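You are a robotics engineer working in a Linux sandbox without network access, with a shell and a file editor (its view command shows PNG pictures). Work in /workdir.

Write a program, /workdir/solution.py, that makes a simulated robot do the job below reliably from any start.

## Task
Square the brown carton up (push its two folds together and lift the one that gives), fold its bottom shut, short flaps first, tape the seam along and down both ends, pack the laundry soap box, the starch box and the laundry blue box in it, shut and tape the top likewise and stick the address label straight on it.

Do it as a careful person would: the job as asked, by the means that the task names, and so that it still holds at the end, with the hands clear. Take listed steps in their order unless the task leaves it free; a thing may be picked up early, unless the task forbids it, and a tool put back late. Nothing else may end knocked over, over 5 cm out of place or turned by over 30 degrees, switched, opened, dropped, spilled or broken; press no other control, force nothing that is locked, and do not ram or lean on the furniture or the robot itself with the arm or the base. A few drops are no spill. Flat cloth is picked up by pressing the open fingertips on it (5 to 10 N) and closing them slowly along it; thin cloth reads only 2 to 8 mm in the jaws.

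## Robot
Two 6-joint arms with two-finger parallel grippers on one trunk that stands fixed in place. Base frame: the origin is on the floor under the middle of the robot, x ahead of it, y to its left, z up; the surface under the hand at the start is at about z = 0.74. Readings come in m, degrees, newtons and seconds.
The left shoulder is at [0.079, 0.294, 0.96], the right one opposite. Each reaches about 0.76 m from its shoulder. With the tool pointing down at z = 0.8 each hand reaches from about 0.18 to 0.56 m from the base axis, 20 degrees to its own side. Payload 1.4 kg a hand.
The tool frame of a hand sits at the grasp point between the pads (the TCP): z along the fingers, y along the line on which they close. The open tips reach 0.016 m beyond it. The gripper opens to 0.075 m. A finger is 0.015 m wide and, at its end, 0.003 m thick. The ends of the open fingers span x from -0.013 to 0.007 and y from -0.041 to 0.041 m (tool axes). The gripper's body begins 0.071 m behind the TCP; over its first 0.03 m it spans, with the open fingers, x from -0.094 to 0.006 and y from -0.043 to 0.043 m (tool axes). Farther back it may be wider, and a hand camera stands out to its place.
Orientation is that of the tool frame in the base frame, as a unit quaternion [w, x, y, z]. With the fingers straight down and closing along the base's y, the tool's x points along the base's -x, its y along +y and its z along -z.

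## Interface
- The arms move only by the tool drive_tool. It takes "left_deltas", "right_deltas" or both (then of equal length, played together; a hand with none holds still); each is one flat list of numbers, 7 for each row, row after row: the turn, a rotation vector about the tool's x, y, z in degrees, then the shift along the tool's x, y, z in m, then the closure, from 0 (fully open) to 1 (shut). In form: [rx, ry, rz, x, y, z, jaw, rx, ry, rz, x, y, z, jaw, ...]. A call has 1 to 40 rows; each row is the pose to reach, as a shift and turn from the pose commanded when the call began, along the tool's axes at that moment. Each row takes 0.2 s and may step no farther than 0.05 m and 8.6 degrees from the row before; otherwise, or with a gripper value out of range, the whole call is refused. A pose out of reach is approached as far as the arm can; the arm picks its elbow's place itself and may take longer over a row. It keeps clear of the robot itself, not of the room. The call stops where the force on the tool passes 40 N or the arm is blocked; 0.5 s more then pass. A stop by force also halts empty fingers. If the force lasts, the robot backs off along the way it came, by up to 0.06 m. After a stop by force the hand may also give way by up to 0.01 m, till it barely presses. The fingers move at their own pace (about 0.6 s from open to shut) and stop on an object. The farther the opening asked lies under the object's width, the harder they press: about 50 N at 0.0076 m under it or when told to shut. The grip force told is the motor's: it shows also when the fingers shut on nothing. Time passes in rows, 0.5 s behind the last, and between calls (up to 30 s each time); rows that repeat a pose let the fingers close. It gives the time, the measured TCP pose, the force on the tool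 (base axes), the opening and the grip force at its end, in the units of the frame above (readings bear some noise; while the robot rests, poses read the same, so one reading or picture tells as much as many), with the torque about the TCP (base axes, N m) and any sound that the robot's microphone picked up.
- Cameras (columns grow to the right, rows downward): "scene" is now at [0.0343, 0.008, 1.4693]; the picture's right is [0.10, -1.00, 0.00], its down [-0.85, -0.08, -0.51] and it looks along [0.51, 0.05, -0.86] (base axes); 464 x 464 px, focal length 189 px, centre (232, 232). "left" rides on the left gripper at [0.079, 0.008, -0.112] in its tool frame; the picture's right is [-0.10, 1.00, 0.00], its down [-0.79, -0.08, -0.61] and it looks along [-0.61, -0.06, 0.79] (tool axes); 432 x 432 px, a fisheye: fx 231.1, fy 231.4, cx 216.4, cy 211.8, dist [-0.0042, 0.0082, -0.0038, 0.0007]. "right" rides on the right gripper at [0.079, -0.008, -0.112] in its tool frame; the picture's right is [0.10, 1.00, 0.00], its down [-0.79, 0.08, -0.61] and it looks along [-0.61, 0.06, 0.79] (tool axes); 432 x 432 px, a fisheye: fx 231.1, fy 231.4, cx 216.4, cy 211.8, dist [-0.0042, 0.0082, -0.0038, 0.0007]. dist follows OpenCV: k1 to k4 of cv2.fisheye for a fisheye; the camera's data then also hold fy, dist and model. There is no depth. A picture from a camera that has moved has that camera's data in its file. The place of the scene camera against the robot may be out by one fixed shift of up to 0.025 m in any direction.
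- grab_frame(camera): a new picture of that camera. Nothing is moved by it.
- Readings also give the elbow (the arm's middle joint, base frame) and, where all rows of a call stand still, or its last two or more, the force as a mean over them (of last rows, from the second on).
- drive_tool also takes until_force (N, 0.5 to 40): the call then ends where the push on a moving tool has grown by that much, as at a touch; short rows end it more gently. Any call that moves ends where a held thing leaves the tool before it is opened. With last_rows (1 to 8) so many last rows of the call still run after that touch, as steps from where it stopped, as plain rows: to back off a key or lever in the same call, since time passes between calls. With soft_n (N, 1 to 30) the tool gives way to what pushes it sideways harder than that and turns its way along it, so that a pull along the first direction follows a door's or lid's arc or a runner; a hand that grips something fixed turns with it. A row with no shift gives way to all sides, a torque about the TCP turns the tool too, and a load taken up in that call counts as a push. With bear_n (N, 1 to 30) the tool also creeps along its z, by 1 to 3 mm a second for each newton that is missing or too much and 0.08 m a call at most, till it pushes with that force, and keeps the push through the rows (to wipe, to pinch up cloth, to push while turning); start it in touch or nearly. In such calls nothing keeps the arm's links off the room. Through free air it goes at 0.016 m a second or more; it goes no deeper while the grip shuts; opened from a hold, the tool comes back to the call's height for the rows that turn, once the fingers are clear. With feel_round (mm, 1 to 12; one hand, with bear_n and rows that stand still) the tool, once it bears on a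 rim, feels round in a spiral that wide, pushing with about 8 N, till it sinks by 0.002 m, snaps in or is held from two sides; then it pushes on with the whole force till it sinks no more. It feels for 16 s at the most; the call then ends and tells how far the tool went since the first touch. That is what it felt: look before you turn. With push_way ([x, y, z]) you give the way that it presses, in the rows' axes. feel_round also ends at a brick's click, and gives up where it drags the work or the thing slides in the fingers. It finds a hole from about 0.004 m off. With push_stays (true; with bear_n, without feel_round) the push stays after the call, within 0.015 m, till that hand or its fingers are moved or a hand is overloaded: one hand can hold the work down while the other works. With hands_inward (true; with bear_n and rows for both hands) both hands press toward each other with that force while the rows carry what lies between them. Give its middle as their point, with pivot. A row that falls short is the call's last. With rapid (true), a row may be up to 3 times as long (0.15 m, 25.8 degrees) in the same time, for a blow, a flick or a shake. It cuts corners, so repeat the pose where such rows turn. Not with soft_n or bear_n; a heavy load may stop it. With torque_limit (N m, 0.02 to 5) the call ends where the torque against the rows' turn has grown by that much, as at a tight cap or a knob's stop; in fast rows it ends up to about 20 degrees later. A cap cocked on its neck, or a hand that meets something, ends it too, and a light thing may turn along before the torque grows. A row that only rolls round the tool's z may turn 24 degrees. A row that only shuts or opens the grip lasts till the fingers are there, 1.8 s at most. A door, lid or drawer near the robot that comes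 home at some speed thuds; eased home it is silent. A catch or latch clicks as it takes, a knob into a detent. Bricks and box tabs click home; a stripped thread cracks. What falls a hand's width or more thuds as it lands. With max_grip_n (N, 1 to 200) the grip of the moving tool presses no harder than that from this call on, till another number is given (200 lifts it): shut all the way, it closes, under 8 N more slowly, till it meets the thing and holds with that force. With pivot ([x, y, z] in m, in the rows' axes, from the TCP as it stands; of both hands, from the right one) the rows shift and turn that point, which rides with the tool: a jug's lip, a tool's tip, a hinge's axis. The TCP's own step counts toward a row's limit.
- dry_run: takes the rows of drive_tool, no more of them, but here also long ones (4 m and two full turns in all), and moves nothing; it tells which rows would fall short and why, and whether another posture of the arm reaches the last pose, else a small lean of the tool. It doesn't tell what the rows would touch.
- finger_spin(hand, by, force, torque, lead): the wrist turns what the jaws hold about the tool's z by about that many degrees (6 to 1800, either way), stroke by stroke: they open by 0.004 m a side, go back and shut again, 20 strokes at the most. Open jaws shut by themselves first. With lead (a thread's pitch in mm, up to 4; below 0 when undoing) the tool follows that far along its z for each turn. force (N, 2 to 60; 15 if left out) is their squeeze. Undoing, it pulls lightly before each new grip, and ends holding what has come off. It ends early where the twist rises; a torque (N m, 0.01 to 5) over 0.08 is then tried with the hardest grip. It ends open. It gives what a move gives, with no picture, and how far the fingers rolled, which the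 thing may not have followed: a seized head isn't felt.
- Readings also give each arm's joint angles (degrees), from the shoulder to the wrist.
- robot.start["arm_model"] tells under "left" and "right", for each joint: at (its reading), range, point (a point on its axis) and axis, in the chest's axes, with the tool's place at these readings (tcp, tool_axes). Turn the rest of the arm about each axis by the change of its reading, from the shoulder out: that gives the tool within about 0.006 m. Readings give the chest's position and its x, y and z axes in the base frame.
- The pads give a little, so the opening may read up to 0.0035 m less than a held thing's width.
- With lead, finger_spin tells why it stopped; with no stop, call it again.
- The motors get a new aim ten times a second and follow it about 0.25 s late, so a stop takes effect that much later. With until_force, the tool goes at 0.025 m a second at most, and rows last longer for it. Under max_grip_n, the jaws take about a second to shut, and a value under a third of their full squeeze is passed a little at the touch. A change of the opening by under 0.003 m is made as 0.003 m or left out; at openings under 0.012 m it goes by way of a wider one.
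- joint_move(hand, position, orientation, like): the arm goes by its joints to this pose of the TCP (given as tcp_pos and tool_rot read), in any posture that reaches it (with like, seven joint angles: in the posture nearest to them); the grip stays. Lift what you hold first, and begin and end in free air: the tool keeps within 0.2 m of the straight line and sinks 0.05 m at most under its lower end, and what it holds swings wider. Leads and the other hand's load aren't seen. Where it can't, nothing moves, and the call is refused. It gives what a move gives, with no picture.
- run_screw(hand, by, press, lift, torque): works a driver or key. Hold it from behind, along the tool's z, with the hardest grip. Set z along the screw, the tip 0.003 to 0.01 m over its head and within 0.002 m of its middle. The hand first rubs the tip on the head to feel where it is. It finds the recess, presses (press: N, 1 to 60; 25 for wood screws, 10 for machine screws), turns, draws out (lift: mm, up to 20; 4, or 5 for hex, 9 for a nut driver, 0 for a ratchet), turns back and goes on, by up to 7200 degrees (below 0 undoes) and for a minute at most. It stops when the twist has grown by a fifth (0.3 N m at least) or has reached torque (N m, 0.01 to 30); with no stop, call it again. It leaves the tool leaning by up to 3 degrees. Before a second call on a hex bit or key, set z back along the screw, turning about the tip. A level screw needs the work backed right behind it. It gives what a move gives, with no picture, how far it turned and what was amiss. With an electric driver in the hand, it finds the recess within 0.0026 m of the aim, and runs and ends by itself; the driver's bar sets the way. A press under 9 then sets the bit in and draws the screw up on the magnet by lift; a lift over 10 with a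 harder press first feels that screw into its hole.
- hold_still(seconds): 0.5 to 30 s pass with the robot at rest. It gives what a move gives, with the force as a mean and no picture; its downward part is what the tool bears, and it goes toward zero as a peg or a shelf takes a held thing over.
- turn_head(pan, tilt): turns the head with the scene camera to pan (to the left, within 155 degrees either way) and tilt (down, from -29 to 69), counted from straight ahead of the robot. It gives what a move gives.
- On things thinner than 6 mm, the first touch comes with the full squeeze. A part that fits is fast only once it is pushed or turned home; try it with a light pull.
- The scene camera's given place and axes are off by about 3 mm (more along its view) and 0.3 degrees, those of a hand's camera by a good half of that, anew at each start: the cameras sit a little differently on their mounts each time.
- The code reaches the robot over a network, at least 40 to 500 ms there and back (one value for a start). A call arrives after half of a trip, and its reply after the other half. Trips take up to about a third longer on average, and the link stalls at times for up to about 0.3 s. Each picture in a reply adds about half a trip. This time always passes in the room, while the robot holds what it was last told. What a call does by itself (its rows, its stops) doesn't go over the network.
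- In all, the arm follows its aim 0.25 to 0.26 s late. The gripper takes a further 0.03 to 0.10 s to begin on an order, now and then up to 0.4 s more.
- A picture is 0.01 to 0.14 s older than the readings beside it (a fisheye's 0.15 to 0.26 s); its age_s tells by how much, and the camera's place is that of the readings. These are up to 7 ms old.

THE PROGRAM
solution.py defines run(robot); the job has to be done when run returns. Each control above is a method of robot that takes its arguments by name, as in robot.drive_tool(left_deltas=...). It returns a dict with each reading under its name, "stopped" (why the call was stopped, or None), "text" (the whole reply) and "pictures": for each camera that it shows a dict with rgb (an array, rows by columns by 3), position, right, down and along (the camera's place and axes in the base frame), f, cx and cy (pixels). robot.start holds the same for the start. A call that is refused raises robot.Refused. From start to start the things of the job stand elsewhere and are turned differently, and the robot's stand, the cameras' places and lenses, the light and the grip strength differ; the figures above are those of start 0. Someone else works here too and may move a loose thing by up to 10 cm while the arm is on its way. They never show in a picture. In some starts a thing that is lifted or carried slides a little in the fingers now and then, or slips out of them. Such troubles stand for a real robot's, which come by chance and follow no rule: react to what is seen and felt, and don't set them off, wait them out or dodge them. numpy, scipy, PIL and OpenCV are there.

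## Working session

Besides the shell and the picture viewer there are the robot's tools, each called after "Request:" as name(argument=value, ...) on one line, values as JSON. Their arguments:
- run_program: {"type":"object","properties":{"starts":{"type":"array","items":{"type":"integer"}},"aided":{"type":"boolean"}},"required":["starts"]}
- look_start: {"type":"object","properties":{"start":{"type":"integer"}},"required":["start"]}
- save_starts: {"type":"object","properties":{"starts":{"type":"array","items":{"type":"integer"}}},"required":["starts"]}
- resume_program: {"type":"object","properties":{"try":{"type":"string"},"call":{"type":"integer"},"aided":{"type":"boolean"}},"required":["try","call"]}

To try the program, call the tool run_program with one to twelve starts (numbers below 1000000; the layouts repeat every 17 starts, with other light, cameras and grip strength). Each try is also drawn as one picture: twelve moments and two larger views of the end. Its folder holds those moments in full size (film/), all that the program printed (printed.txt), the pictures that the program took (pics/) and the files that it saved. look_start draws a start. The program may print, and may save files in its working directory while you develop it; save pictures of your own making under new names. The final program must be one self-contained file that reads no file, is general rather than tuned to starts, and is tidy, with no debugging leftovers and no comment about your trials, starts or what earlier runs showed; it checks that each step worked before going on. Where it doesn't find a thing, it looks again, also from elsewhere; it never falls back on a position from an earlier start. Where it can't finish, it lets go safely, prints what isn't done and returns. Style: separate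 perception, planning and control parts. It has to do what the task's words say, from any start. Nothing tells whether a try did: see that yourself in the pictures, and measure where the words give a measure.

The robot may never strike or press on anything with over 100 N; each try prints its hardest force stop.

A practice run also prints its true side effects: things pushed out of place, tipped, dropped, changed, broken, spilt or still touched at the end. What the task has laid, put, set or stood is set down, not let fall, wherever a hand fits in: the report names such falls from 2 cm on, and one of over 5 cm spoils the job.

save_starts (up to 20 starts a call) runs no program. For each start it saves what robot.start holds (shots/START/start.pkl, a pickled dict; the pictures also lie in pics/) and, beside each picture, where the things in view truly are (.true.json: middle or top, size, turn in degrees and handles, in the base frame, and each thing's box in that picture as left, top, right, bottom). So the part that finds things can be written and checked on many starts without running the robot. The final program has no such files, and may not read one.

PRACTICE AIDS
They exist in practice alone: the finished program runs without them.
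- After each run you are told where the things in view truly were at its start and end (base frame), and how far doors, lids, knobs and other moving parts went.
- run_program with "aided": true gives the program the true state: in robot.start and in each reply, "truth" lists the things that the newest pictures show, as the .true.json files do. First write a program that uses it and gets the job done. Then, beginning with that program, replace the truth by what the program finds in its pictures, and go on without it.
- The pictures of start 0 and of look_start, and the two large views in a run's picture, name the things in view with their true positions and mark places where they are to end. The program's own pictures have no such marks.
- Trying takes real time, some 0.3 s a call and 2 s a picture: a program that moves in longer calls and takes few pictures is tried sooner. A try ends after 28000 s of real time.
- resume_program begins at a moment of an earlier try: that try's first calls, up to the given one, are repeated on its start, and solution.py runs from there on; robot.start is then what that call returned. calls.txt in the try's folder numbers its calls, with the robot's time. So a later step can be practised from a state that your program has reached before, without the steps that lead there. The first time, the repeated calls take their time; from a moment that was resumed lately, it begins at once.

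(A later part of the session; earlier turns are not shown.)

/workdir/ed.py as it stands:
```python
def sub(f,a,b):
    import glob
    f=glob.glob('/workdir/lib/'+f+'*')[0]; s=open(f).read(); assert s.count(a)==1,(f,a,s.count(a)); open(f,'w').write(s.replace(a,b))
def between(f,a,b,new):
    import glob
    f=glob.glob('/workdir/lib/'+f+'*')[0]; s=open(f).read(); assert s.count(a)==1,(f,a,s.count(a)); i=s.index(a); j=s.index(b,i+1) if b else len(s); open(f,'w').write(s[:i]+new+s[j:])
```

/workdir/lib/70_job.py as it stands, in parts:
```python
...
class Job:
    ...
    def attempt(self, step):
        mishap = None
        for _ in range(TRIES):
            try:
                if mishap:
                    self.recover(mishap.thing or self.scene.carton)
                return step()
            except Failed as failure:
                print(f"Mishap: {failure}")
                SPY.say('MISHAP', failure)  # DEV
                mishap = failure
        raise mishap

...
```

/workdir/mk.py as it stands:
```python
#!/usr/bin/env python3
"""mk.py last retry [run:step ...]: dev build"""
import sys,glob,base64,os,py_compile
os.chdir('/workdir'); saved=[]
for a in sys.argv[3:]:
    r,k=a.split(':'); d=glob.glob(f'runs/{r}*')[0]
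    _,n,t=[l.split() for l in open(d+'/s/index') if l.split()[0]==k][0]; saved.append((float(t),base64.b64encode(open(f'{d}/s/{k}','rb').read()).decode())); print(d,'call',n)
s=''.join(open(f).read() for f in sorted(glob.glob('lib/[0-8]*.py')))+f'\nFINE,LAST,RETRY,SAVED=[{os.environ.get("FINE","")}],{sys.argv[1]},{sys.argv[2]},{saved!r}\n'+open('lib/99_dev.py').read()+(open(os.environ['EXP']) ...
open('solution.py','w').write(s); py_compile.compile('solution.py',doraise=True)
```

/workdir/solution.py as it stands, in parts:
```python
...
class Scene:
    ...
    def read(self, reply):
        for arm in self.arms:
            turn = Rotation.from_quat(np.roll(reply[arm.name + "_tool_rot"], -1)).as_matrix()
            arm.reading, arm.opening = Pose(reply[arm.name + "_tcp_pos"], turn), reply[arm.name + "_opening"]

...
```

```bash
cd /workdir && sed -n 293,385p lib/70_job.py; cat lib/99_dev.py; head -30 lib/10_geometry.py; grep -n 'DEV\|SPY' lib/[0-8]*.py
```

```text
        bends = [bend(angle, np.interp(angle, (100, 140), (8, 4))) for angle in np.linspace(100, OVERBEND, 6)]
        returns = [bend(angle, 2) for angle in np.linspace(OVERBEND - 10, 95, 5)]
        returns += [at[right](88, -0.002)[0], at[right](80, 0.04, 0.03)[0]]
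        scene.put(carton, carton.pose * Pose(shift + 0.005 * X), 0.008)
        scene.expect(SQUARE, 92, 4)
        self.park(left)
        hands.move(right, *bends, speed=0.07, spin=12)
        hands.move(right, *returns, speed=0.07, spin=12)
        scene.expect(SQUARE, 80, 7)
        self.sight(carton, None, 0.01)
        if carton.square < SQUARE_ENOUGH:
            raise Failed("the carton is not square")

    def stand_up(self, end):
        """Stands the lying carton up at the place of work, with that end up."""
        scene, hands, carton = self.scene, self.hands, self.scene.carton
        if carton.upper_end() == end:
            return
        self.lay_over()
        if carton.upper_end():
            raise Failed("the carton stands on the wrong end")
        self.square()
        choice = plan_work_place(scene, end, plan_turn)
        arm, turn, wall = choice.arm, choice.plan, upper_wall(carton)
        self.park(*(other for other in scene.arms if other is not arm))
        hands.travel(arm, turn.entry(FLAP + 0.025)[0], FULL_OPENING)
        self.sight(carton, arm, 0.012)
        hands.settle({arm: turn.entry(FLAP + 0.02)[0]}, 0.003)
        hands.move(arm, turn.entry()[0])
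        hands.move(arm, Stop(turn.entry()[1], 0.02), speed=0.04)
        self.pinch_flap(arm)
        self.work_pose = turn.goal
        hands.move(arm, *turn.poses[:-1], turn.poses[-1].shifted(0.012 * Z), speed=0.1)
        hands.touch(arm, turn.poses[-1].shifted(-0.005 * Z))
        scene.put(carton, turn.goal, 0.012)
        scene.expect(carton.slot(end, wall), -5, 6)
        scene.expect(SQUARE, carton.square, 8 if end == BOTTOM else 0.5)
        hands.grip(arm, 0.03)
        hands.move(arm, turn.poses[-1].backed(0.03).shifted(0.045 * Z), speed=0.12)
        self.park(arm)
        self.sight(carton)

    def centre(self, end):
        """Brings the carton back to the place of work if it has strayed or fallen from there."""
        scene, hands, carton = self.scene, self.hands, self.scene.carton
        self.stand_up(end)
        goal = self.work_pose = min((self.work_pose.turned(rot(Z, flip)) for flip in (0, 180)), key=lambda pose: pose.gap(carton.pose)[1])
        if np.all(np.less(goal.gap(carton.pose), (0.035, 12))):
            return
        choice = plan_sliding(scene, end, goal)
        arm, at = choice.arm, choice.plan
        self.park(*(other for other in scene.arms if other is not arm))
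        self.take_flap(arm, lambda: at(0))
        way = [at(share) for share in np.linspace(0, 1, 6)]
        hands.move(arm, *(pose.shifted(0.004 * Z) for pose in way), way[-1], speed=0.06, spin=20)
        hands.grip(arm, 0.02)
        hands.move(arm, way[-1].backed(0.05), speed=0.12)
        scene.put(carton, goal, 0.01)
        self.sight(carton, arm)

    def fold_short(self, end, wall):
        scene, hands, carton = self.scene, self.hands, self.scene.carton
        self.centre(end)
        choice = plan_stroke(scene, end, wall)
        arm, at = choice.arm, choice.plan
        self.park(*(other for other in scene.arms if other is not arm))
        angles = [angle for angle in STROKE[:None if end == BOTTOM else -2] if angle > carton.angle(end, wall) - 15]
        hands.travel(arm, at(angles[0])[0].shifted(0.025 * Z), 0)
        self.sight(carton, arm, 0.01)
        hands.settle({arm: at(angles[0])[0].shifted(0.015 * Z)}, 0.003)
        hands.move(arm, *(Stop(pose, loads=[load]) for pose, load in map(at, angles)), speed=0.06, spin=20)
        hands.move(arm, *(at(angle)[0].shifted(up * Z) for angle, up in ((90, 0.005), (60, 0.02), (50, 0.06))), speed=0.1)
        scene.expect(carton.slot(end, wall), 70, 10)
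        scene.reshape(np.clip(carton.square, 87, 93), 3 if end == BOTTOM else 0.5)
        self.sight(carton, arm, 0.015)
        if carton.angle(end, wall) < 55:
            raise Failed("a short flap has not stayed folded")

    def bend_flap(self, at, end, wall, angles, down):
        """The pinching hand folds a long flap, and presses down so that the carton doesn't tip."""
        carton, stops = self.scene.carton, []
        for angle in angles:
            flap = carton.pose * carton.flap(end, wall, angle)
            force = flap.y * crease_moment(wall, angle) / 0.056
            stops.append(Stop(at(angle), loads=[(force, flap(0.056 * Z)), (-force, flap.p), (-down * (0.1 + angle / 80) * Z, (flap.p + at(angle).p) / 2)]))
        self.hands.move(self.scene.left, *stops, spin=25)
        self.pinch_flap(self.scene.left)
        self.scene.expect(carton.slot(end, wall), angles[-1], 3)

    def fold_long(self, end):
        """The first long flap is folded over the held short ones and then held down while the second is folded."""
        scene, hands, carton = self.scene, self.hands, self.scene.carton
        left, right = scene.arms


# ---- development only ----
import pickle, time, os, io, base64, zlib, traceback
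np.set_printoptions(precision=3, suppress=True, linewidth=200)
def freeze(o):
    class P(pickle.Pickler):
        def persistent_id(s, o):
            if isinstance(o, Spy): return '@robot'
            if isinstance(o, type) and globals().get(o.__name__) is o and o.__module__ == Pose.__module__: return o.__name__
    b = io.BytesIO(); P(b, 2).dump(o); return zlib.compress(b.getvalue())
def thaw(b, robot=None):
    u = pickle.Unpickler(io.BytesIO(zlib.decompress(b))); u.persistent_load = lambda n: robot if n == '@robot' else globals()[n]
    return u.load()
def r_(v, k=0): return ' '.join(f'{x:.{k}f}' for x in np.ravel(v))
class Spy:
    def __init__(s, robot):
        s.r, s.start, s.Refused, s.n, s.job = robot, robot.start, robot.Refused, 0, None
        s.truth = {}; s.seen = {}; s.note(robot.start); s.f = open('log.txt', 'w'); s.t0 = time.time(); s.time = 0; s.was = ()
        for d in 'ks': os.makedirs(d, exist_ok=True)
    def note(s, rep):
        if rep.get('truth'): s.seen = {t['name']: t for t in rep['truth']}; s.truth.update(s.seen)
    def __getattr__(s, name):
        def call(**kw):
            s.n += 1; rep = getattr(s.r, name)(**kw); s.note(rep); s.time = rep.get('time_s', s.time)
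            if name == 'grab_frame':
                c = kw['camera']; s.pic = dict(rep['pictures'][c]); s.camera = c; return rep
            line = f"{s.n} t{s.time:.0f} {name[:5]} " + ' '.join(f"{k[0].upper()}{len(v) // 7}" if k.endswith('deltas') else f'{k}={v}' for k, v in kw.items())
            for h in ('left', 'right'):
                if h + '_deltas' in kw: line += f" {h[0].upper()}[{r_(rep[h + '_tcp_pos'], 3)} F {r_(rep[h + '_force'])} o{rep[h + '_opening'] * 1000:.1f}]"
            known = ('time_s', 'left_', 'right_', 'chest', 'head pan', 'left joints allow', 'right joints allow', 'taken', 'stops so far')
            extra = [l for l in rep.get('text', '').split('\n') if not l.startswith(known)]
            a = s.angles(); a, s.was = ' '.join(x for x in a.split('|') if x not in s.was), a.split('|')
            s.f.write(line + ' ' + a + (' !! ' + ' | '.join(extra) if extra else '') + '\n'); s.f.flush(); return rep
        return call
    def say(s, *a): s.f.write(f'{s.n} # ' + ' '.join(str(x) for x in a) + '\n'); s.f.flush()
    def roller(s, aim, scene, end, fix):
        T = s.truth; F = seam_of(scene.carton, end); G = scene.gun.pose; t, c = T['blue tape gun'], T['brown carton']
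        def res(w):
            R = from_rotvec(w) @ G.R
            return np.r_[(R @ vec(-0.0928, -0.017, 0) - np.subtract(t['handles'][0], t['centre'])) * 1000, np.degrees(np.arccos(R[2, 2])) - t['tilt'], 0.15 * w]
        from scipy.optimize import least_squares
        w = least_squares(res, np.zeros(3)).x; P = Pose(t['centre'], from_rotvec(w) @ G.R)
        W = scene.carton.pose * scene.carton.wall(FRONT)[0]; E = F.shifted(c['centre'] - W.p).turned(rot(Z, wrap(c['yaw'] - yaw_of(W.x), 180)), vec(*c['centre']))
        g = E.R.T @ P.R
        s.say('roll', r_(np.multiply(aim, (1000, 1000, 1))), '| bel', r_(F.inv()(G(ROLLER)) * 1000), '| true', r_(E.inv()(P(ROLLER)) * 1000), 'L', r_(np.degrees(np.arcsin(g[0, 0]))), 'ax', r_(np.degrees(g[::2, 2])), '| fix', r_(fix * 1000),
              'grip', r_(rotvec(scene.gun.local.R @ TAPING_GRIP.R)))
    def angles(s):
        T = s.truth
        if 'brown carton' not in T: return ''
        g = lambda n: f"{T[n]['now']:.0f}" if n in T else '?'
        fl = lambda e: ','.join(g(f'brown carton {w} {e} flap') for w in ('left', 'back', 'right', 'front')); t = T['brown carton']
        return f"sq{g('brown carton left wall')}|B{fl('bottom')}|T{fl('top')}|@{r_(t['centre'], 3)} y{t['yaw']:.0f} t{t['tilt']:.0f}".replace('-0,', '0,').replace(',-0', ',0')
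def spy_on(S):
    absorb, play = Scene.absorb, Hands.play
    def absorbing(scene, view, arm=None):
        pickle.dump(dict(S.pic, truth=list(S.seen.values()), scene=freeze(scene)), open(f'k/{S.n:03d}_{S.camera}.pkl', 'wb'))
        t = time.time(); seen = absorb(scene, view, arm); out = []
        for th, (n, share) in seen.items():
            T = S.seen.get({'tape gun': 'blue tape gun', 'carton': 'brown carton'}.get(th.name, th.name)); p = th.pose * th.wall(FRONT)[0] if th is scene.carton else th.pose
            if n >= 10 and (share < 0.5 or th.holder or th is scene.carton or np.linalg.norm(p.p - view.pose.p) < 0.26): out.append(f"{th.name.split()[-1 if 'box' not in th.name else -2]} {n}/{share:.2f}" + (f" [{r_((p.p - T['centre']) * 1000)}]" if T else ''))
        S.f.write(f"{S.n} look {S.camera} {' '.join(out)} A {r_(scene.carton.values[6:]).replace('-0', '0')}\n")
        im = cv2.resize(np.uint8(view.rgb), None, fx=1.5, fy=1.5, interpolation=cv2.INTER_CUBIC); o = getattr(view, 'outline', None)
        if o is not None:
            for p, m, b in zip(view.project(o.points([t.blocks() for t in o.things])), view.matched, o.border):
                cv2.circle(im, tuple(int(v * 16) for v in (p + 0.5) * 1.5 - 0.5), 14, ((0, 255, 255) if b else (255, 255, 0)) if m > 0.5 else (255, 0, 0) if b else (255, 0, 255), -1, cv2.LINE_AA, 4)
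        cv2.imwrite(f'k/{S.n:03d}.jpg', im[..., ::-1]); return seen
    def playing(hands, rows, **options):
        before = {arm: arm.joints for arm in rows}; play(hands, rows, **options)
        for arm, steps in rows.items():
            J = [arm.joints_read(p) for p, _ in steps[-6:]]
            open('lag.txt', 'a').write(f"{S.n} {arm.side} {r_(arm.joints, 2)} {r_(J[-1] - arm.joints, 2)} {r_(J[-1] - J[0], 2)} {r_(hands.give[arm], 2)}\n")
    Scene.absorb, Hands.play = absorbing, playing
    for name in [n for n in globals() if n.startswith('plan_')]:
        def told(*a, f=globals()[name], name=name, **k):
            top = not S.busy; S.busy = True; t = time.time()
            try: r = f(*a, **k)
            finally: S.busy = not top
            cs = [r] if isinstance(r, Choice) else [c for x in r for c in (x if isinstance(x, list) else [x]) if isinstance(c, Choice)]
            if top and name == 'plan_work_place': S.say('goal', r.plan.goal.p, round(yaw_of(r.plan.goal.x)))
            if top: S.say(name, *[f"{c.arm and c.arm.name} c{c.cost:.1f} " + ' '.join(f'{k}={v:.3g}' for k, v in (c.values or {}).items() if np.isscalar(v)) for c in cs], f'({time.time() - t:.0f}s)')
            return r
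        globals()[name] = told
def run(robot):
    S = Spy(robot); S.busy = False; first = 0; st = robot.start
    if SAVED and st['time_s'] > 1:
        off = lambda s: abs(s[3] - st['time_s']) / 1000 + sum(norm(a.reading.p - st[a.name + '_tcp_pos']) for a in s[2].scene.arms)
        best = min(((*thaw(base64.b64decode(b), S), t) for t, b in SAVED), key=off); S.n, first, job, _ = best; S.say('state off', round(off(best), 4))
    else: job = Job(S)
    spy_on(S); globals()['SPY'] = S
    if 'experiment' in globals():
        try: return experiment(job)
        except Exception as e: return S.say('FAILED', repr(e), traceback.format_exc())
    for index, (name, step) in list(enumerate(job.steps()))[first:LAST + 1]:
        open(f's/{index}', 'wb').write(freeze((S.n, index, job))); open('s/index', 'a').write(f'{index} {S.n} {S.time:.1f}\n')
        S.say('=====', index, name, f'real {time.time() - S.t0:.0f}')
        globals()['MAX_ROWS'] = 3 if index in FINE else 40
        try: job.attempt(step) if RETRY else step()
        except Exception as e:
            S.say('FAILED', repr(e), traceback.format_exc() if not isinstance(e, Failed) else ''); print('FAILED', index, name, e)
            for c in ('scene', 'left', 'right'): cv2.imwrite(f'k/end_{c}.jpg', np.asarray(S.grab_frame(camera=c)['pictures'][c]['rgb'])[..., ::-1])
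            return
    open(f's/{index + 1}', 'wb').write(freeze((S.n, index + 1, job))); open('s/index', 'a').write(f'{index + 1} {S.n} {S.time:.1f}\n')
    S.say('===== end', f'real {time.time() - S.t0:.0f}'); print('done', index)
import copy
import math
import re
from collections import defaultdict, namedtuple
from contextlib import suppress
from functools import partial
from itertools import product

import cv2
import numpy as np
from scipy import ndimage
from scipy.spatial.distance import cdist
from scipy.spatial.transform import Rotation


# ============================================================================
# Geometry
# ============================================================================

X, Y, Z = np.eye(3)


def vec(*values):
    return np.array(values, float)


def norm(v):
    return math.sqrt(np.dot(v, v))


lib/45_scene.py:171:            SPY.say('inside', box.name, round(area * 1e6))  # DEV
lib/60_control.py:112:            SPY.say('resync', arm.name, np.round(self.lag(arm), 1))  # DEV
lib/70_job.py:133:                SPY.say('MISHAP', failure)  # DEV
lib/70_job.py:261:            SPY.say('push', stages[-1], *(np.round(1000 * (arm.pose(TIP) - at[arm](stages[-1][0])[0](TIP)) @ carton.pose.R) for arm in scene.arms))  # DEV
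lib/70_job.py:466:            SPY.roller((x, z, lean), scene, end, fix)  # DEV
```

```bash
cd /workdir && (OMP_NUM_THREADS=1 timeout 3000 python3 fake.py > /tmp/fake.out 2>&1 &) ; cat fake.py; cat rs.sh; nproc
```

```text
"""kinematic dry run: fake.py layouts..."""
from off1 import *
import inspect,traceback
class SPY:
    roller=staticmethod(lambda *a:0)
    say=staticmethod(lambda *a:0)
import dev; dev.SPY=SPY; dev.taped_share=lambda *a:1; dev.white_patch=lambda v,p,s:(0.0087*(len(s)==2),0)
class Fake:
    class Refused(Exception): pass
    def __init__(s,job): s.job=job; s.t=0; s.n=0; s.out=[]
    def reply(s):
        r={'text':'heard: snap' if any(f.function=='roll' and f.frame.f_locals.get('lean')==36 for f in inspect.stack(0)) else '','stopped':None}
        for a in s.job.scene.arms:
            p=a.reading_at(a.joints_read(s.cmd[a])-s.job.hands.give[a]); r[a.name+'_tcp_pos']=p.p; r[a.name+'_tool_rot']=np.roll(Rotation.from_matrix(p.R).as_quat(),1); r[a.name+'_opening']=s.o[a]; r[a.name+'_force']=[0,0,0]
        return r
    def drive_tool(s,**k):
        s.n+=1
        for a in s.job.scene.arms:
            if a.name+'_deltas' in k:
                rows=np.reshape(k[a.name+'_deltas'],(-1,7)); P=[s.cmd[a]*Pose(r[3:6],from_rotvec(r[:3])) for r in rows]
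                J=np.array([a.joints_read(p) for p in P]); m=min((J-JOINT_LOW).min(),(JOINT_HIGH-J).min(),J[:,2].min()-16)
                who=[f.function for f in inspect.stack(0) if f.filename.endswith('job.py')][-1]
                if m<1: s.out.append(f'{who}:{a.name[0]}m{m:.0f}j{np.argmin(np.minimum(J-JOINT_LOW-[0,0,14,0,0,0],JOINT_HIGH-J).min(0))+1}')
                for p,q in zip([s.cmd[a]]+P,P):
                    d=p.gap(q)
                    if d[0]>0.05 or d[1]>8.6: s.out.append(f'{who}: row too long {d}')
                s.cmd[a]=P[-1]; o=0.075*(1-rows[-1,6])
                if o>0.001 or s.job.hands.jaw[a]>0.001:
                    w=[f.frame.f_locals['width'] for f in inspect.stack(0) if 'width' in f.frame.f_locals]; s.o[a]=o if o>0.001 or 'max_grip_n' not in k else w[0] if w else 0 if 'label' in who else 0.003
        s.t+=0.2*len(rows)+0.9; return s.reply()
    def hold_still(s,seconds): s.t+=seconds; return s.reply()
    def turn_head(s,**k): return s.reply()
def why(e):
    tb=e.__traceback__
    while tb.tb_next: tb=tb.tb_next
    L=tb.tb_frame.f_locals
    if 'hand' not in L: return ''
    arm,room,S=L['arm'],L['room'],L['self'].scene; out=f"margin {L['margin']:.0f}"
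    for n,j in (('start',arm.joints),('goal',L['goal'])):
        B=arm.balls(j,L['hand']); c=[(Solids([b]).gap(B),f'{t.name}{i}',Solids([b])) for t in S.things() if t.holder is not arm for i,b in enumerate(t.hull())]+[(Solids([b]).gap(B),m,Solids([b])) for m,b in (('trunk',TRUNK[0]),('table',S.table))]
        g,m,so=min(c,key=lambda x:x[0]); k=np.argmin([so.gap(b[None]) for b in B]); out+=f" {n} gap {room.gap(B)*1000:.0f} ({m} {g*1000:.0f} ball {k}/{len(L['hand'])}) j{j.round()}"
    return out
def one(s):
    S=scene_of(s); J=Job.__new__(Job); J.scene=S; R=Fake(J); J.hands=Hands(R,S); J.gun_rest=None; J.packed=[]; R.cmd={a:a.reading for a in S.arms}; R.o={a:0.075 for a in S.arms}
    def look(arm=None): R.t+=1.3; return {t:(100,0.9) for t in S.marks}
    J.hands.look=look; J.hands.picture=lambda arm=None:None; S.absorb=lambda v,a=None:look(); S.note_contents=lambda v,a:[setattr(b,'packed',True) for b in S.boxes if not b.found]; t=time.time()
    for i,(name,step) in list(enumerate(J.steps()))[1:]:
        try: step()
        except Failed as e: R.out.append(why(e)); R.out.append(f'FAILED {i} {name}: {e} @'+' '.join(f'{f.name}:{f.lineno}' for f in traceback.extract_tb(e.__traceback__)[1:])); break
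    return f'{s} sim {R.t:.0f} calls {R.n} real {time.time()-t:.0f} '+' '.join(dict.fromkeys(R.out))
if __name__=='__main__':
    from multiprocessing import Pool
    for o in Pool(2).imap(one,[int(a) for a in sys.argv[1:]] or range(12)): print(o,flush=True)
#!/bin/bash
# rs.sh run-prefix: one line for each try
for r in runs/$1*; do echo -n "$(basename $r): "; grep -E "MISHAP|FAILED|=====|resync" $r/log.txt | sed -E 's/^[0-9]+ # ===== ([0-9]+) .*/\1/; s/# (MISHAP )?//; s/; the commanded.*//; s/a move was stopped in //; s/the force on the tool passed its limit at//; s/\(the readings.*//' | tr '\n' '|' | cut -c1-${W:-700}; echo; done
2
```

```bash
cd /workdir && cat > final.py <<'EOF'
#!/usr/bin/env python3
"""final.py: clean build"""
import glob,os,py_compile
os.chdir('/workdir')
s=''.join(open(f).read() for f in sorted(glob.glob('lib/[0-8]*.py')))
s=''.join(l for l in s.splitlines(True) if '# DEV' not in l)
assert 'SPY' not in s
open('solution.py','w').write(s); py_compile.compile('solution.py',doraise=True); print(len(s.splitlines()),'lines')
EOF
chmod +x final.py
cat > e_.py <<'EOF'
from ed import *
sub('10','import copy\nimport math', '''"""Squares up a flat carton, shuts and tapes its bottom, packs three boxes into it, shuts and tapes its top and labels it.

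The parts, each of which builds on those before it:
  models      geometry, the arms and the things of the job
  perception  finding the things in the pictures and keeping track of them
  planning    grips, ways and places that the arms can reach without touching anything else
  control     moving the hands, and the steps of the job with their checks
"""

import copy
import math''')
sub('99',"        T = s.truth; F = seam_of","        if 'blue tape gun' not in s.truth: return\n        T = s.truth; F = seam_of")
EOF
python3 e_.py; grep -n '^# [A-Z].*' lib/[0-8]*.py | grep -v '^.*# The way' | head -40; cat lib/60_control.py
```

```text
lib/10_geometry.py:26:# Geometry
lib/20_arm.py:4:# Arm model
lib/30_things.py:4:# Shapes of the things
lib/40_perception.py:4:# Perception
lib/50_planning.py:4:# Planning: free ways, and the choice among ways to do a thing
lib/52_moves.py:4:# Planning: the moves of the job. A plan gives poses from what is known when it is called.
lib/54_places.py:4:# Planning: where to work
lib/60_control.py:4:# Control
lib/70_job.py:4:# The job


# ============================================================================
# Control
# ============================================================================

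ROW_TIME, MAX_ROWS = 0.2, 40
FULL_GRIP = 200
MAX_TRIM, MAX_LAG = vec(0.8, 1.2, 1.2, 4, 3, 3), vec(1.2, 1.8, 1.8, 4, 3.5, 3.5)
Stop = namedtuple("Stop", "pose opening loads", defaults=(None, ()))


class Hands:
    """Takes the hands through true poses, allowing for their soft joints, and takes the pictures."""

    def __init__(self, robot, scene):
        self.robot, self.scene = robot, scene
        self.aim = {arm: arm.reading for arm in scene.arms}   # the commanded pose
        self.jaw = {arm: arm.opening for arm in scene.arms}
        self.trim = {arm: np.zeros(6) for arm in scene.arms}   # by how much the joints come to rest short of the command
        self.give = {arm: np.zeros(6) for arm in scene.arms}   # the part of the command that bears loads
        self.heard = ""

    def call(self, name, **arguments):
        try:
            reply = getattr(self.robot, name)(**arguments)
        except self.robot.Refused as refusal:
            raise Failed(f"{name} was refused: {refusal}") from refusal
        if "left_tcp_pos" in reply:
            self.scene.read(reply)
        self.heard = " ".join(re.findall(r"heard: (.*)", reply["text"]))
        return reply

    def picture(self, arm=None):
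        camera = arm.name if arm else "scene"
        return View(self.call("grab_frame", camera=camera)["pictures"][camera])

    def look(self, arm=None):
        return self.scene.absorb(self.picture(arm), arm)

    def wait(self, seconds):
        self.call("hold_still", seconds=seconds)

    def play(self, rows, **options):
        """Plays rows {arm: [(commanded pose, opening), ...]}, and keeps track of where the command has got to."""
        while any(rows.values()):
            deltas, count = {}, min(MAX_ROWS, *map(len, rows.values()))
            for arm, steps in rows.items():
                back = self.aim[arm].inv()
                table = [(*rotvec(back.R @ pose.R), *back(pose.p), np.clip(1 - opening / FULL_OPENING, 0, 1)) for pose, opening in steps[:count]]
                deltas[arm.name + "_deltas"] = np.round(table, 5).ravel().tolist()
            reply = self.call("drive_tool", **deltas, **options)
            shorts = re.findall(r"(left|right) hand out of reach.*?row (\d+).*?short by ([\d.]+) m and ([\d.]+) deg", reply["text"])
            count = min([count, *map(int, re.findall(r"stopped in row (\d+)", reply["text"])), *(int(short[1]) for short in shorts)])
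            shorts = {name: vec(float(shift), float(turn)) for name, _, shift, turn in shorts}
            for arm, steps in rows.items():
                before, (asked, self.jaw[arm]) = steps[count - 2][0] if count > 1 else self.aim[arm], steps[count - 1]
                self.aim[arm] = asked.toward(before, min(1.0, np.max(shorts.get(arm.name, 0) / np.maximum(asked.gap(before), (1e-4, 1)))))
            if reply["stopped"]:
                touched = "as much as was asked" in reply["stopped"]
                for arm in rows if touched else self.scene.arms:
                    self.aim[arm], self.trim[arm], self.give[arm] = arm.reading, np.zeros(6), np.zeros(6)
                if touched:
                    return
                dropped = [thing for arm in rows for thing in self.scene.held_by(arm) if "left the tool" in reply["text"]]
                raise Failed(f"a move was {reply['stopped']}", *dropped[:1])
            if any(np.any(short > (0.008, 4)) for short in shorts.values()):
                raise Failed("a hand could not get to where it was to go")
            rows = {arm: steps[count:] for arm, steps in rows.items()}

    def command(self, arm, stop):
        """The joints to command for a stop."""
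        joints = arm.solve(arm.eased(stop.pose))[0]
        weights = [(thing.weight * Z, stop.pose(thing.local.p)) for thing in self.scene.held_by(arm)]
        self.give[arm] = arm.give(joints, [*stop.loads, *weights])
        return np.clip(joints + self.give[arm] + self.trim[arm], JOINT_LOW + 0.5, JOINT_HIGH - 0.5)

    def follow(self, paths, speed=0.08, spin=30.0, **options):
        """Moves hands together along {arm: [pose or Stop, ...]}, in straight pieces."""
        rows = {arm: [(self.aim[arm], self.jaw[arm])] for arm in paths}
        for stops in zip(*paths.values()):
            stops = {arm: stop if isinstance(stop, Stop) else Stop(stop) for arm, stop in zip(paths, stops)}
            goals = {arm: arm.reading_at(self.command(arm, stop)) for arm, stop in stops.items()}
            shift, turn = np.max([rows[arm][-1][0].gap(goals[arm]) for arm in paths], axis=0)
            count = max(1, math.ceil(max(shift / speed, turn / spin) / ROW_TIME))
            for arm, stop in stops.items():
                pose, opening = rows[arm][-1]
                change = 0.0 if stop.opening is None else stop.opening - opening
                rows[arm] += [(pose.toward(goals[arm], t), opening + t * change) for t in np.arange(1, count + 1) / count]
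        self.play({arm: steps[1:] + steps[-1:] for arm, steps in rows.items()}, **options)

    def move(self, arm, *stops, **options):
        self.follow({arm: stops}, **options)

    def touch(self, arm, pose):
        """Creeps toward a pose till the hand meets something."""
        self.move(arm, pose, speed=0.006, until_force=8)

    def grip(self, arm, opening, force=FULL_GRIP):
        self.play({arm: [(self.aim[arm], opening)]}, max_grip_n=force)

    def lag(self, arm):
        """In free air: by how much the joints are short of the command."""
        return arm.joints_read(self.aim[arm]) - arm.joints - self.give[arm]

    def rest(self, arm):
        self.trim[arm] = np.clip(self.lag(arm), -MAX_TRIM, MAX_TRIM)

    def anchor(self, arm):
        """In free air: if the arm lags more than its joints can trail, the command is not where it was thought to be, and is set anew."""
        if np.any(np.abs(self.lag(arm)) > MAX_LAG):
            SPY.say('resync', arm.name, np.round(self.lag(arm), 1))  # DEV
            self.aim[arm], self.trim[arm], self.give[arm] = arm.reading, np.zeros(6), np.zeros(6)
            with suppress(Failed):
                self.call("joint_move", hand=arm.name, position=arm.reading.p.tolist(), like=np.insert(arm.joints, 2, 0).tolist(),
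                          orientation=np.roll(Rotation.from_matrix(arm.reading.R).as_quat(), 1).tolist())
            return True
        return False

    def settle(self, poses, tolerance=0.0015):
        """In free air: brings the hands' fingertips to {arm: pose} exactly."""
        for _ in range(3):
            for arm in poses:
                self.rest(arm)
            paths = {arm: [pose] for arm, pose in poses.items() if norm(arm.pose(TIP) - pose(TIP)) > tolerance}
            if not paths:
                return
            self.follow(paths)

    def travel(self, arm, pose, opening=None):
        """Takes a hand to a pose through free air."""
        self.anchor(arm)
        self.fly(arm, pose, opening)
        if self.anchor(arm):
            self.fly(arm, pose, opening)

    def fly(self, arm, pose, opening):
        opening = self.jaw[arm] if opening is None else opening
        loads = [carried(thing.local, thing.balls()) for thing in self.scene.held_by(arm)]
        hand = np.vstack([hand_balls(arm.opening), *(loads or [hand_balls(opening)])])
        room = Room.of(self.scene, arm)
        goal, margin = arm.solve(arm.eased(pose))

        def gap_at(joints):
            return room.gap(arm.balls(joints, hand))

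        way = margin > 0 and gap_at(goal) > -0.012 and find_way([arm.joints, *escapes(arm, arm.pose)], [goal, *escapes(arm, pose)], gap_at)
        if not way:
            raise Failed(f"the {arm.name} hand finds no clear way")
        postures = np.vstack([way[0], *(joint_line(a, b, 2.0)[1:] for a, b in zip(way, way[1:]))])
        postures += np.linspace(arm.joints_read(self.aim[arm]) - way[0], self.command(arm, Stop(pose)) - goal, len(postures))
        poses = [arm.reading_at(joints) for joints in postures]
        elapsed = np.cumsum([0] + [max(np.divide(a.gap(b), (0.16 if loads else 0.23, 40))) + 1e-6 for a, b in zip(poses, poses[1:])])
        progress = np.linspace(0, 1, 2 + int(elapsed[-1] / ROW_TIME))[1:]
        postures = np.column_stack([np.interp(progress * elapsed[-1], elapsed, column) for column in postures.T])
        rows = [(arm.reading_at(joints), self.jaw[arm] + t * (opening - self.jaw[arm])) for joints, t in zip(postures, progress)]
        self.play({arm: rows + rows[-1:]})
        self.rest(arm)
```

```bash
cd /workdir && cat > e_.py <<'EOF'
from ed import *
sub('70','''            except Failed as failure:
                print(f"While clearing up: {failure}")''','''            except Exception as failure:
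                print(f"While clearing up: {failure}")''')
sub('70','''        except Failed as failure:
            print(f"Could not {name}: {failure}.")''','''        except Exception as failure:
            print(f"Could not {name}: {failure}.")''')
EOF
python3 e_.py; sleep 420; cat /tmp/fake.out; ./mk.py 30 1
```

```text
0 sim 1108 calls 343 real 29 
1 sim 1094 calls 341 real 30 
2 sim 1158 calls 355 real 74 
3 sim 1117 calls 344 real 29 
4 sim 525 calls 162 real 17 margin 2 start gap 33 (trunk 137 ball 74/148) j[-72.  -0. 100.  80.  90. -12.] goal gap -22 (trunk -22 ball 73/148) j[  6. -10. 173. -31.  90.   0.] FAILED 10 pack the laundry soap box: the left hand finds no clear way @pack:552 carry:542 take:141 travel:133 fly:149
5 sim 494 calls 151 real 20 margin 64 start gap 33 (trunk 137 ball 75/148) j[-72.  -0. 100.  80.  90. -12.] goal gap -20 (carton8 -20 ball 73/148) j[ 49.  32. 100.  24.  72. -35.] FAILED 10 pack the laundry soap box: the right hand finds no clear way @pack:552 carry:542 take:141 travel:133 fly:149
6 sim 1068 calls 331 real 40 
7 sim 1101 calls 342 real 41 
8 sim 1137 calls 355 real 27 
9 sim 1101 calls 344 real 39 
10 sim 1115 calls 343 real 41 
The label covers 100% of its size on the carton and is 0.0 degrees off straight.
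The label covers 100% of its size on the carton and is 0.0 degrees off straight.
The label covers 100% of its size on the carton and is 0.0 degrees off straight.
The label covers 100% of its size on the carton and is 0.0 degrees off straight.
The label covers 100% of its size on the carton and is 0.0 degrees off straight.
The label covers 100% of its size on the carton and is 0.0 degrees off straight.
The label covers 100% of its size on the carton and is 0.0 degrees off straight.
The label covers 100% of its size on the carton and is 0.0 degrees off straight.
The label covers 100% of its size on the carton and is 0.0 degrees off straight.
The label covers 100% of its size on the carton and is 0.0 degrees off straight.
11 sim 1100 calls 341 real 42 
```

```bash
cd /workdir && cat lib/50_planning.py; cat lib/54_places.py
```

```text
# ============================================================================
# Planning: free ways, and the choice among ways to do a thing
# ============================================================================

class Failed(Exception):
    """A step has gone wrong; `thing` is what is then in doubt."""

    def __init__(self, why, thing=None):
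        super().__init__(why)
        self.thing = thing


TRUNK = [Block(Pose((0, 0, 0.7)), (0.335, 0.86, 0.325)), Block(Pose((-0.05, 0, 1.0)), (0.09, 0.09, 1.2))]
SHOULDERS = np.array([(0.06, 0.3 * side, z, radius) for side in (1, -1) for z, radius in ((0.88, 0.06), (0.93, 0.062), (0.985, 0.068))])
UNSEEN = Block(Pose((0.6, 0, 0.7)), (0.9, 2, 0.28))   # kept clear of until the table has been looked at
ARM_SWELL = 1.2   # the robot keeps its arms apart as if they were that much thicker
TIPS = 8   # so many of a hand's balls belong to its fingertips
CAMERA = 5   # and so many of the last to its camera
SHUT_HAND, OPEN_HAND = hand_balls(0), hand_balls(FULL_OPENING)


class Room:
    """Blocks and balls to keep clear of."""

    def __init__(self, blocks, balls=None):
        self.solids, self.balls = Solids(blocks), balls
        self.swell = np.where(np.arange(len(balls)) < len(SHOULDERS), 1.0, ARM_SWELL) if balls is not None else None

    @classmethod
    def of(cls, scene, arm, without=(), balls=None):
        """All that stands in an arm's way, the other arm included unless `balls` stand for it."""
        things = [thing for thing in scene.things() if thing not in without and (arm is None or thing.holder is not arm)]
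        blocks = TRUNK + [block for thing in things for block in thing.hull()] + [scene.table or UNSEEN] * (scene.table not in without)
        others = [other.body() for other in scene.arms if arm not in (other, None) and other not in without]
        return cls(blocks, np.vstack([SHOULDERS, *(others if balls is None else [balls])]))

    def gap(self, balls):
        gap = self.solids.gap(balls)
        if self.balls is None:
            return gap
        return min(gap, float((cdist(balls[:, :3], self.balls[:, :3]) - (balls[:, 3:] + self.balls[:, 3]) * self.swell).min()))


def joint_line(a, b, step=4.0):
    return np.linspace(a, b, 2 + int(np.abs(b - a).max() / step))


def find_way(starts, goals, gap_at):
    """Postures from starts[0] to goals[0] between which the arm keeps well clear, or as clear as at the ends; or None.

    The further starts and goals are postures near them that are worth trying on the way.
    """
    ends = [(end, gap_at(end)) for end in (starts[0], goals[0])]

    def clear(a, b):
        line = joint_line(a, b, 3.0)
        line = [*line[np.argsort(np.abs(np.linspace(-1, 1, len(line))))], *joint_line(*line[:2], 0.5)[1:-1], *joint_line(*line[-2:], 0.5)[1:-1]]
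        return all(gap_at(joints) >= min([wanted] + [gap - 0.002 + wanted / 30 * np.abs(joints - end).max() for end, gap in ends]) for joints in line)

    random = np.random.default_rng(0)
    for wanted in (0.03, 0.018, 0.009):
        trees = [[[end]] + [[end, via] for via in vias if clear(end, via)] for end, *vias in (starts, goals)]
        for out, back in sorted(product(*trees), key=lambda pair: len(pair[0]) + len(pair[1])):
            if clear(out[-1], back[-1]):
                return out + back[::-1]
        for attempt in range(250):
            own, other = trees[attempt % 2], trees[1 - attempt % 2]
            branch = own[random.integers(len(own))]
            toward = (other[0][0] - branch[-1]) * random.uniform(0, 0.6) * random.integers(2)
            via = branch[-1] + toward + random.normal(vec(0, -10, -8, 0, 0, 0), min(8 + attempt / 5, 30)) * random.uniform(0.3, 1)
            via = np.clip(via, JOINT_LOW + 5, JOINT_HIGH - 5)
            if not clear(branch[-1], via):
                continue
            own.append(branch + [via])
            for rest in (other[0], min(other, key=lambda way: np.abs(way[-1] - via).max())):
                if clear(via, rest[-1]):
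                    way = own[-1] + rest[::-1]
                    return way[::-1] if attempt % 2 else way
    return None


def escapes(arm, pose):
    """Postures in which the hand has drawn back or risen from a pose."""
    solved = [arm.solve(arm.eased(away)) for away in (pose.backed(0.06), pose.shifted(0.06 * Z), pose.shifted(0.13 * Z))]
    return [joints for joints, margin in solved if margin > 0]


Choice = namedtuple("Choice", "cost arm plan values")
NO_CHOICE, POOR_CHOICE = Choice(45.0, None, None, None), Choice(90.0, None, None, None)


def lack(have, wanted):
    return (1 - min(have, wanted) / wanted) ** 2


def ranked(cost, *values):
    """Values with a cost that grows by `cost` for each step away from the first."""
    return [(cost * abs((value - values[0]) / (values[1] - values[0])), value) for value in values]


def around(middle, step, count, cost):
    return ranked(cost, middle, *(middle + side * step * i for i in range(1, count + 1) for side in (1, -1)))


def choose(arm, build, room, near=None, hand=SHUT_HAND, best=NO_CHOICE, **ranges):
    """The best plan that `build` makes from the ranked values, judged by the reach and the clearance of its key poses.

    `build` returns a plan and its key poses. `near` is what the fingertips may touch and the rest of the hand may come close to.
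    """
    options = [(sum(cost for cost, _ in option), [value for _, value in option]) for option in product(*ranges.values())]
    for cost, values in sorted(options, key=lambda option: option[0]):
        if cost >= best.cost:
            break
        values = dict(zip(ranges, values))
        plan, poses = build(**values)
        if plan is None:
            continue
        postures, margin = [], 99.0
        for pose in poses:
            joints, own_margin = arm.solve(pose)
            postures.append(joints)
            margin = min(margin, own_margin)
            if margin < 0:
                break
        cost += 14 * lack(margin, 15)
        if margin < 0 or cost >= best.cost:
            continue
        bodies = [arm.balls(joints, hand) for joints in postures]
        cost += 25 * lack(room.gap(np.vstack(bodies)), 0.025)
        if near and cost < best.cost:
            cost += 15 * lack(near.gap(np.vstack([body[TIPS:] for body in bodies])), 0.012)
        if cost < best.cost:
            best = Choice(cost, arm, plan, values)
    return best


def need(choice, what):
    if choice.plan is None:
        raise Failed(f"no hand can {what}")
    return choice


def body_at(arm, poses, hand=SHUT_HAND):
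    return np.vstack([arm.balls(arm.solve(pose)[0], hand) for pose in poses])


# ============================================================================
# Planning: where to work
# ============================================================================

WORK_PLACE, WORK_HEADING = vec(0.41, -0.15), -52
ELBOW_ROOM = 0.18   # no box is to lie nearer to the place of work


def plan_gun_move(scene, goal):
    """The grip, if possible with the camera on the handle's side, by which the gun goes to one of the ranked poses `goal`."""
    def build(goal, tilt, turn, lean):
        grip = handle_grip(turn + 180, 180 - tilt) if scene.gun.overturned else handle_grip(turn, tilt)
        return (leaning(grip, lean), goal), [pose.backed(back) for pose in (scene.gun.pose * leaning(grip, lean), goal * grip) for back in (0, 0.07)]

    room = Room.of(scene, scene.right, (scene.gun, scene.table, scene.left))
    return need(choose(scene.right, build, room, hand=OPEN_HAND, goal=sorted(goal, key=lambda item: item[0])[:40], turn=ranked(6.0, 0, 180),
                       tilt=ranked(0.5, 15, 25, 5, 35, -5, 45, -15), lean=around(0, 14, 2, 8.0)), "move the tape gun")


def gun_rests(scene):
    """Ranked poses, clear of the work, from which the gun can be taken with the taping grip."""
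    room, rests = Room.of(scene, None, (scene.gun, scene.table)), []
    for x, y, yaw in product(np.arange(0.26, 0.58, 0.04), np.arange(-0.74, -0.44, 0.04), range(-180, 180, 15)):
        rest = Pose((x, y, TABLE_Z + scene.gun.height), rot(Z, yaw))
        margin = scene.right.margin(rest * TAPING_GRIP, (rest * TAPING_GRIP).backed(0.07))
        if margin > 5 and table_margin(scene, scene.gun.hull(rest)[1].corners()) > 0.04:
            balls = cover(scene.gun.hull(rest))
            apart = np.linalg.norm(balls[:, :2] - WORK_PLACE, axis=1).min()
            cost = 14 * lack(margin, 15) + 20 * lack(room.gap(balls), 0.09) + 20 * lack(apart - 0.25, 0.1)
            cost += 20 * max(0, norm(rest.p[:2] - scene.right.mount[:2]) - 0.42)
            rests.append((cost + 5 * norm(rest.p - scene.gun.pose.p) + abs(wrap(yaw - yaw_of(scene.gun.pose.x))) / 100, rest))
    return rests


Flip = namedtuple("Flip", "start grip high new_grip goal")


def plan_gun_flip(scene):
    """The overturned gun is taken at `start` and lifted high, where it swings down in the loosened fingers; then it is laid on its plate."""
    gun, right = scene.gun, scene.right
    room, table, rests = Room.of(scene, right, (gun, scene.table, scene.left)), Room([scene.table]), gun_rests(scene)

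    def lifting(grip, start, inward):
        tool = start * grip
        high = Pose(vec(*(tool.p + inward * unit(right.mount - tool.p))[:2], TABLE_Z + 0.265), rot(start.y, 12) @ tool.R)
        return (start, grip, high), [tool, tool.backed(0.07), high]

    def laying(grip, goal):
        return (grip, goal), [(goal * grip).backed(back) for back in (0, 0.07)]

    starts, flips = [(0, gun.pose)] + [(cost + 12, rest * Pose(R=rot(Y, -4) @ rot(X, 180))) for cost, rest in rests], []
    for turn in (0, 180):
        up = choose(right, partial(lifting, handle_grip(turn, 135, -0.09)), room, table, OPEN_HAND, start=starts, inward=ranked(1.0, 0, 0.05, 0.1))
        down = choose(right, partial(laying, handle_grip(turn, 45, -0.09)), room, table, OPEN_HAND, goal=rests)
        if up.plan and down.plan:
            flips.append(Choice(up.cost + down.cost, right, Flip(*up.plan, *down.plan), None))
    return need(min(flips, key=lambda flip: flip.cost, default=NO_CHOICE), "turn the tape gun over")


def work_costs(scene, pose, end):
    """The costs of all that is done to that end of the carton at `pose`, one after the other."""
    done = {(BOTTOM, wall): 90 for wall in range(4) if end == TOP}
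    opened = scene.imagine(pose, done)
    half_shut = scene.imagine(pose, {**done, **{(end, wall): 85 for wall in SHORT_WALLS}})
    shut = scene.imagine(pose, {**done, **{(end, wall): 90 for wall in range(4)}})
    yield 14 * lack(scene.right.margin(*(gun_at(seam_of(shut.carton, end), *key) * TAPING_GRIP for key in GUN_KEYS)), 15)
    yield plan_pincer(shut, end).cost
    yield plan_anchor(shut, end).cost
    yield sum(choice.cost for choice in plan_long_flaps(half_shut, end))
    for wall in SHORT_WALLS:
        yield plan_stroke(opened, end, wall).cost
    if end == BOTTOM:
        yield sum(choice.cost for choice in plan_squeeze(shut)[1])
        return
    yield plan_label(shut).cost
    for box in scene.boxes:
        yield plan_packing(opened, box, None).cost


def plan_work_place(scene, end, plan_getting_there):
    """The choice that `plan_getting_there` gives for the pose at which the work on that end goes best."""
    room, places = Room.of(scene, None, (scene.carton, scene.table)), []
    for dx, dy, turn in product(np.arange(-0.06, 0.09, 0.02), np.arange(-0.12, 0.07, 0.03), (0, 4, -4, 8, -8)):
        pose = standing(WORK_PLACE + (dx, dy), WORK_HEADING + turn, end)
        base = Block(Pose((*pose.p[:2], TABLE_Z + 0.03), pose.R), (LENGTH, WIDTH, 0))
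        cost = 25 * lack(room.gap(cover([base])), 0.06) + 12 * lack(table_margin(scene, base.corners()) + 0.04, 0.06)
        places.append((cost + 20 * math.hypot(dx, dy) + abs(turn) / 4, pose))
    best = POOR_CHOICE
    for count, (cost, pose) in enumerate(sorted(places, key=lambda place: place[0])):
        if best.cost < max(cost, (24 if end == BOTTOM else 44) + count):
            break
        try:
            for part in work_costs(scene, pose, end):
                cost += part
                if cost > best.cost:
                    break
            else:
                choice = plan_getting_there(scene, end, pose)
                best = min(best, choice._replace(cost=cost + choice.cost), key=lambda choice: choice.cost)
        except Failed:
            continue
    return need(best, "bring the carton to a place of work")
```

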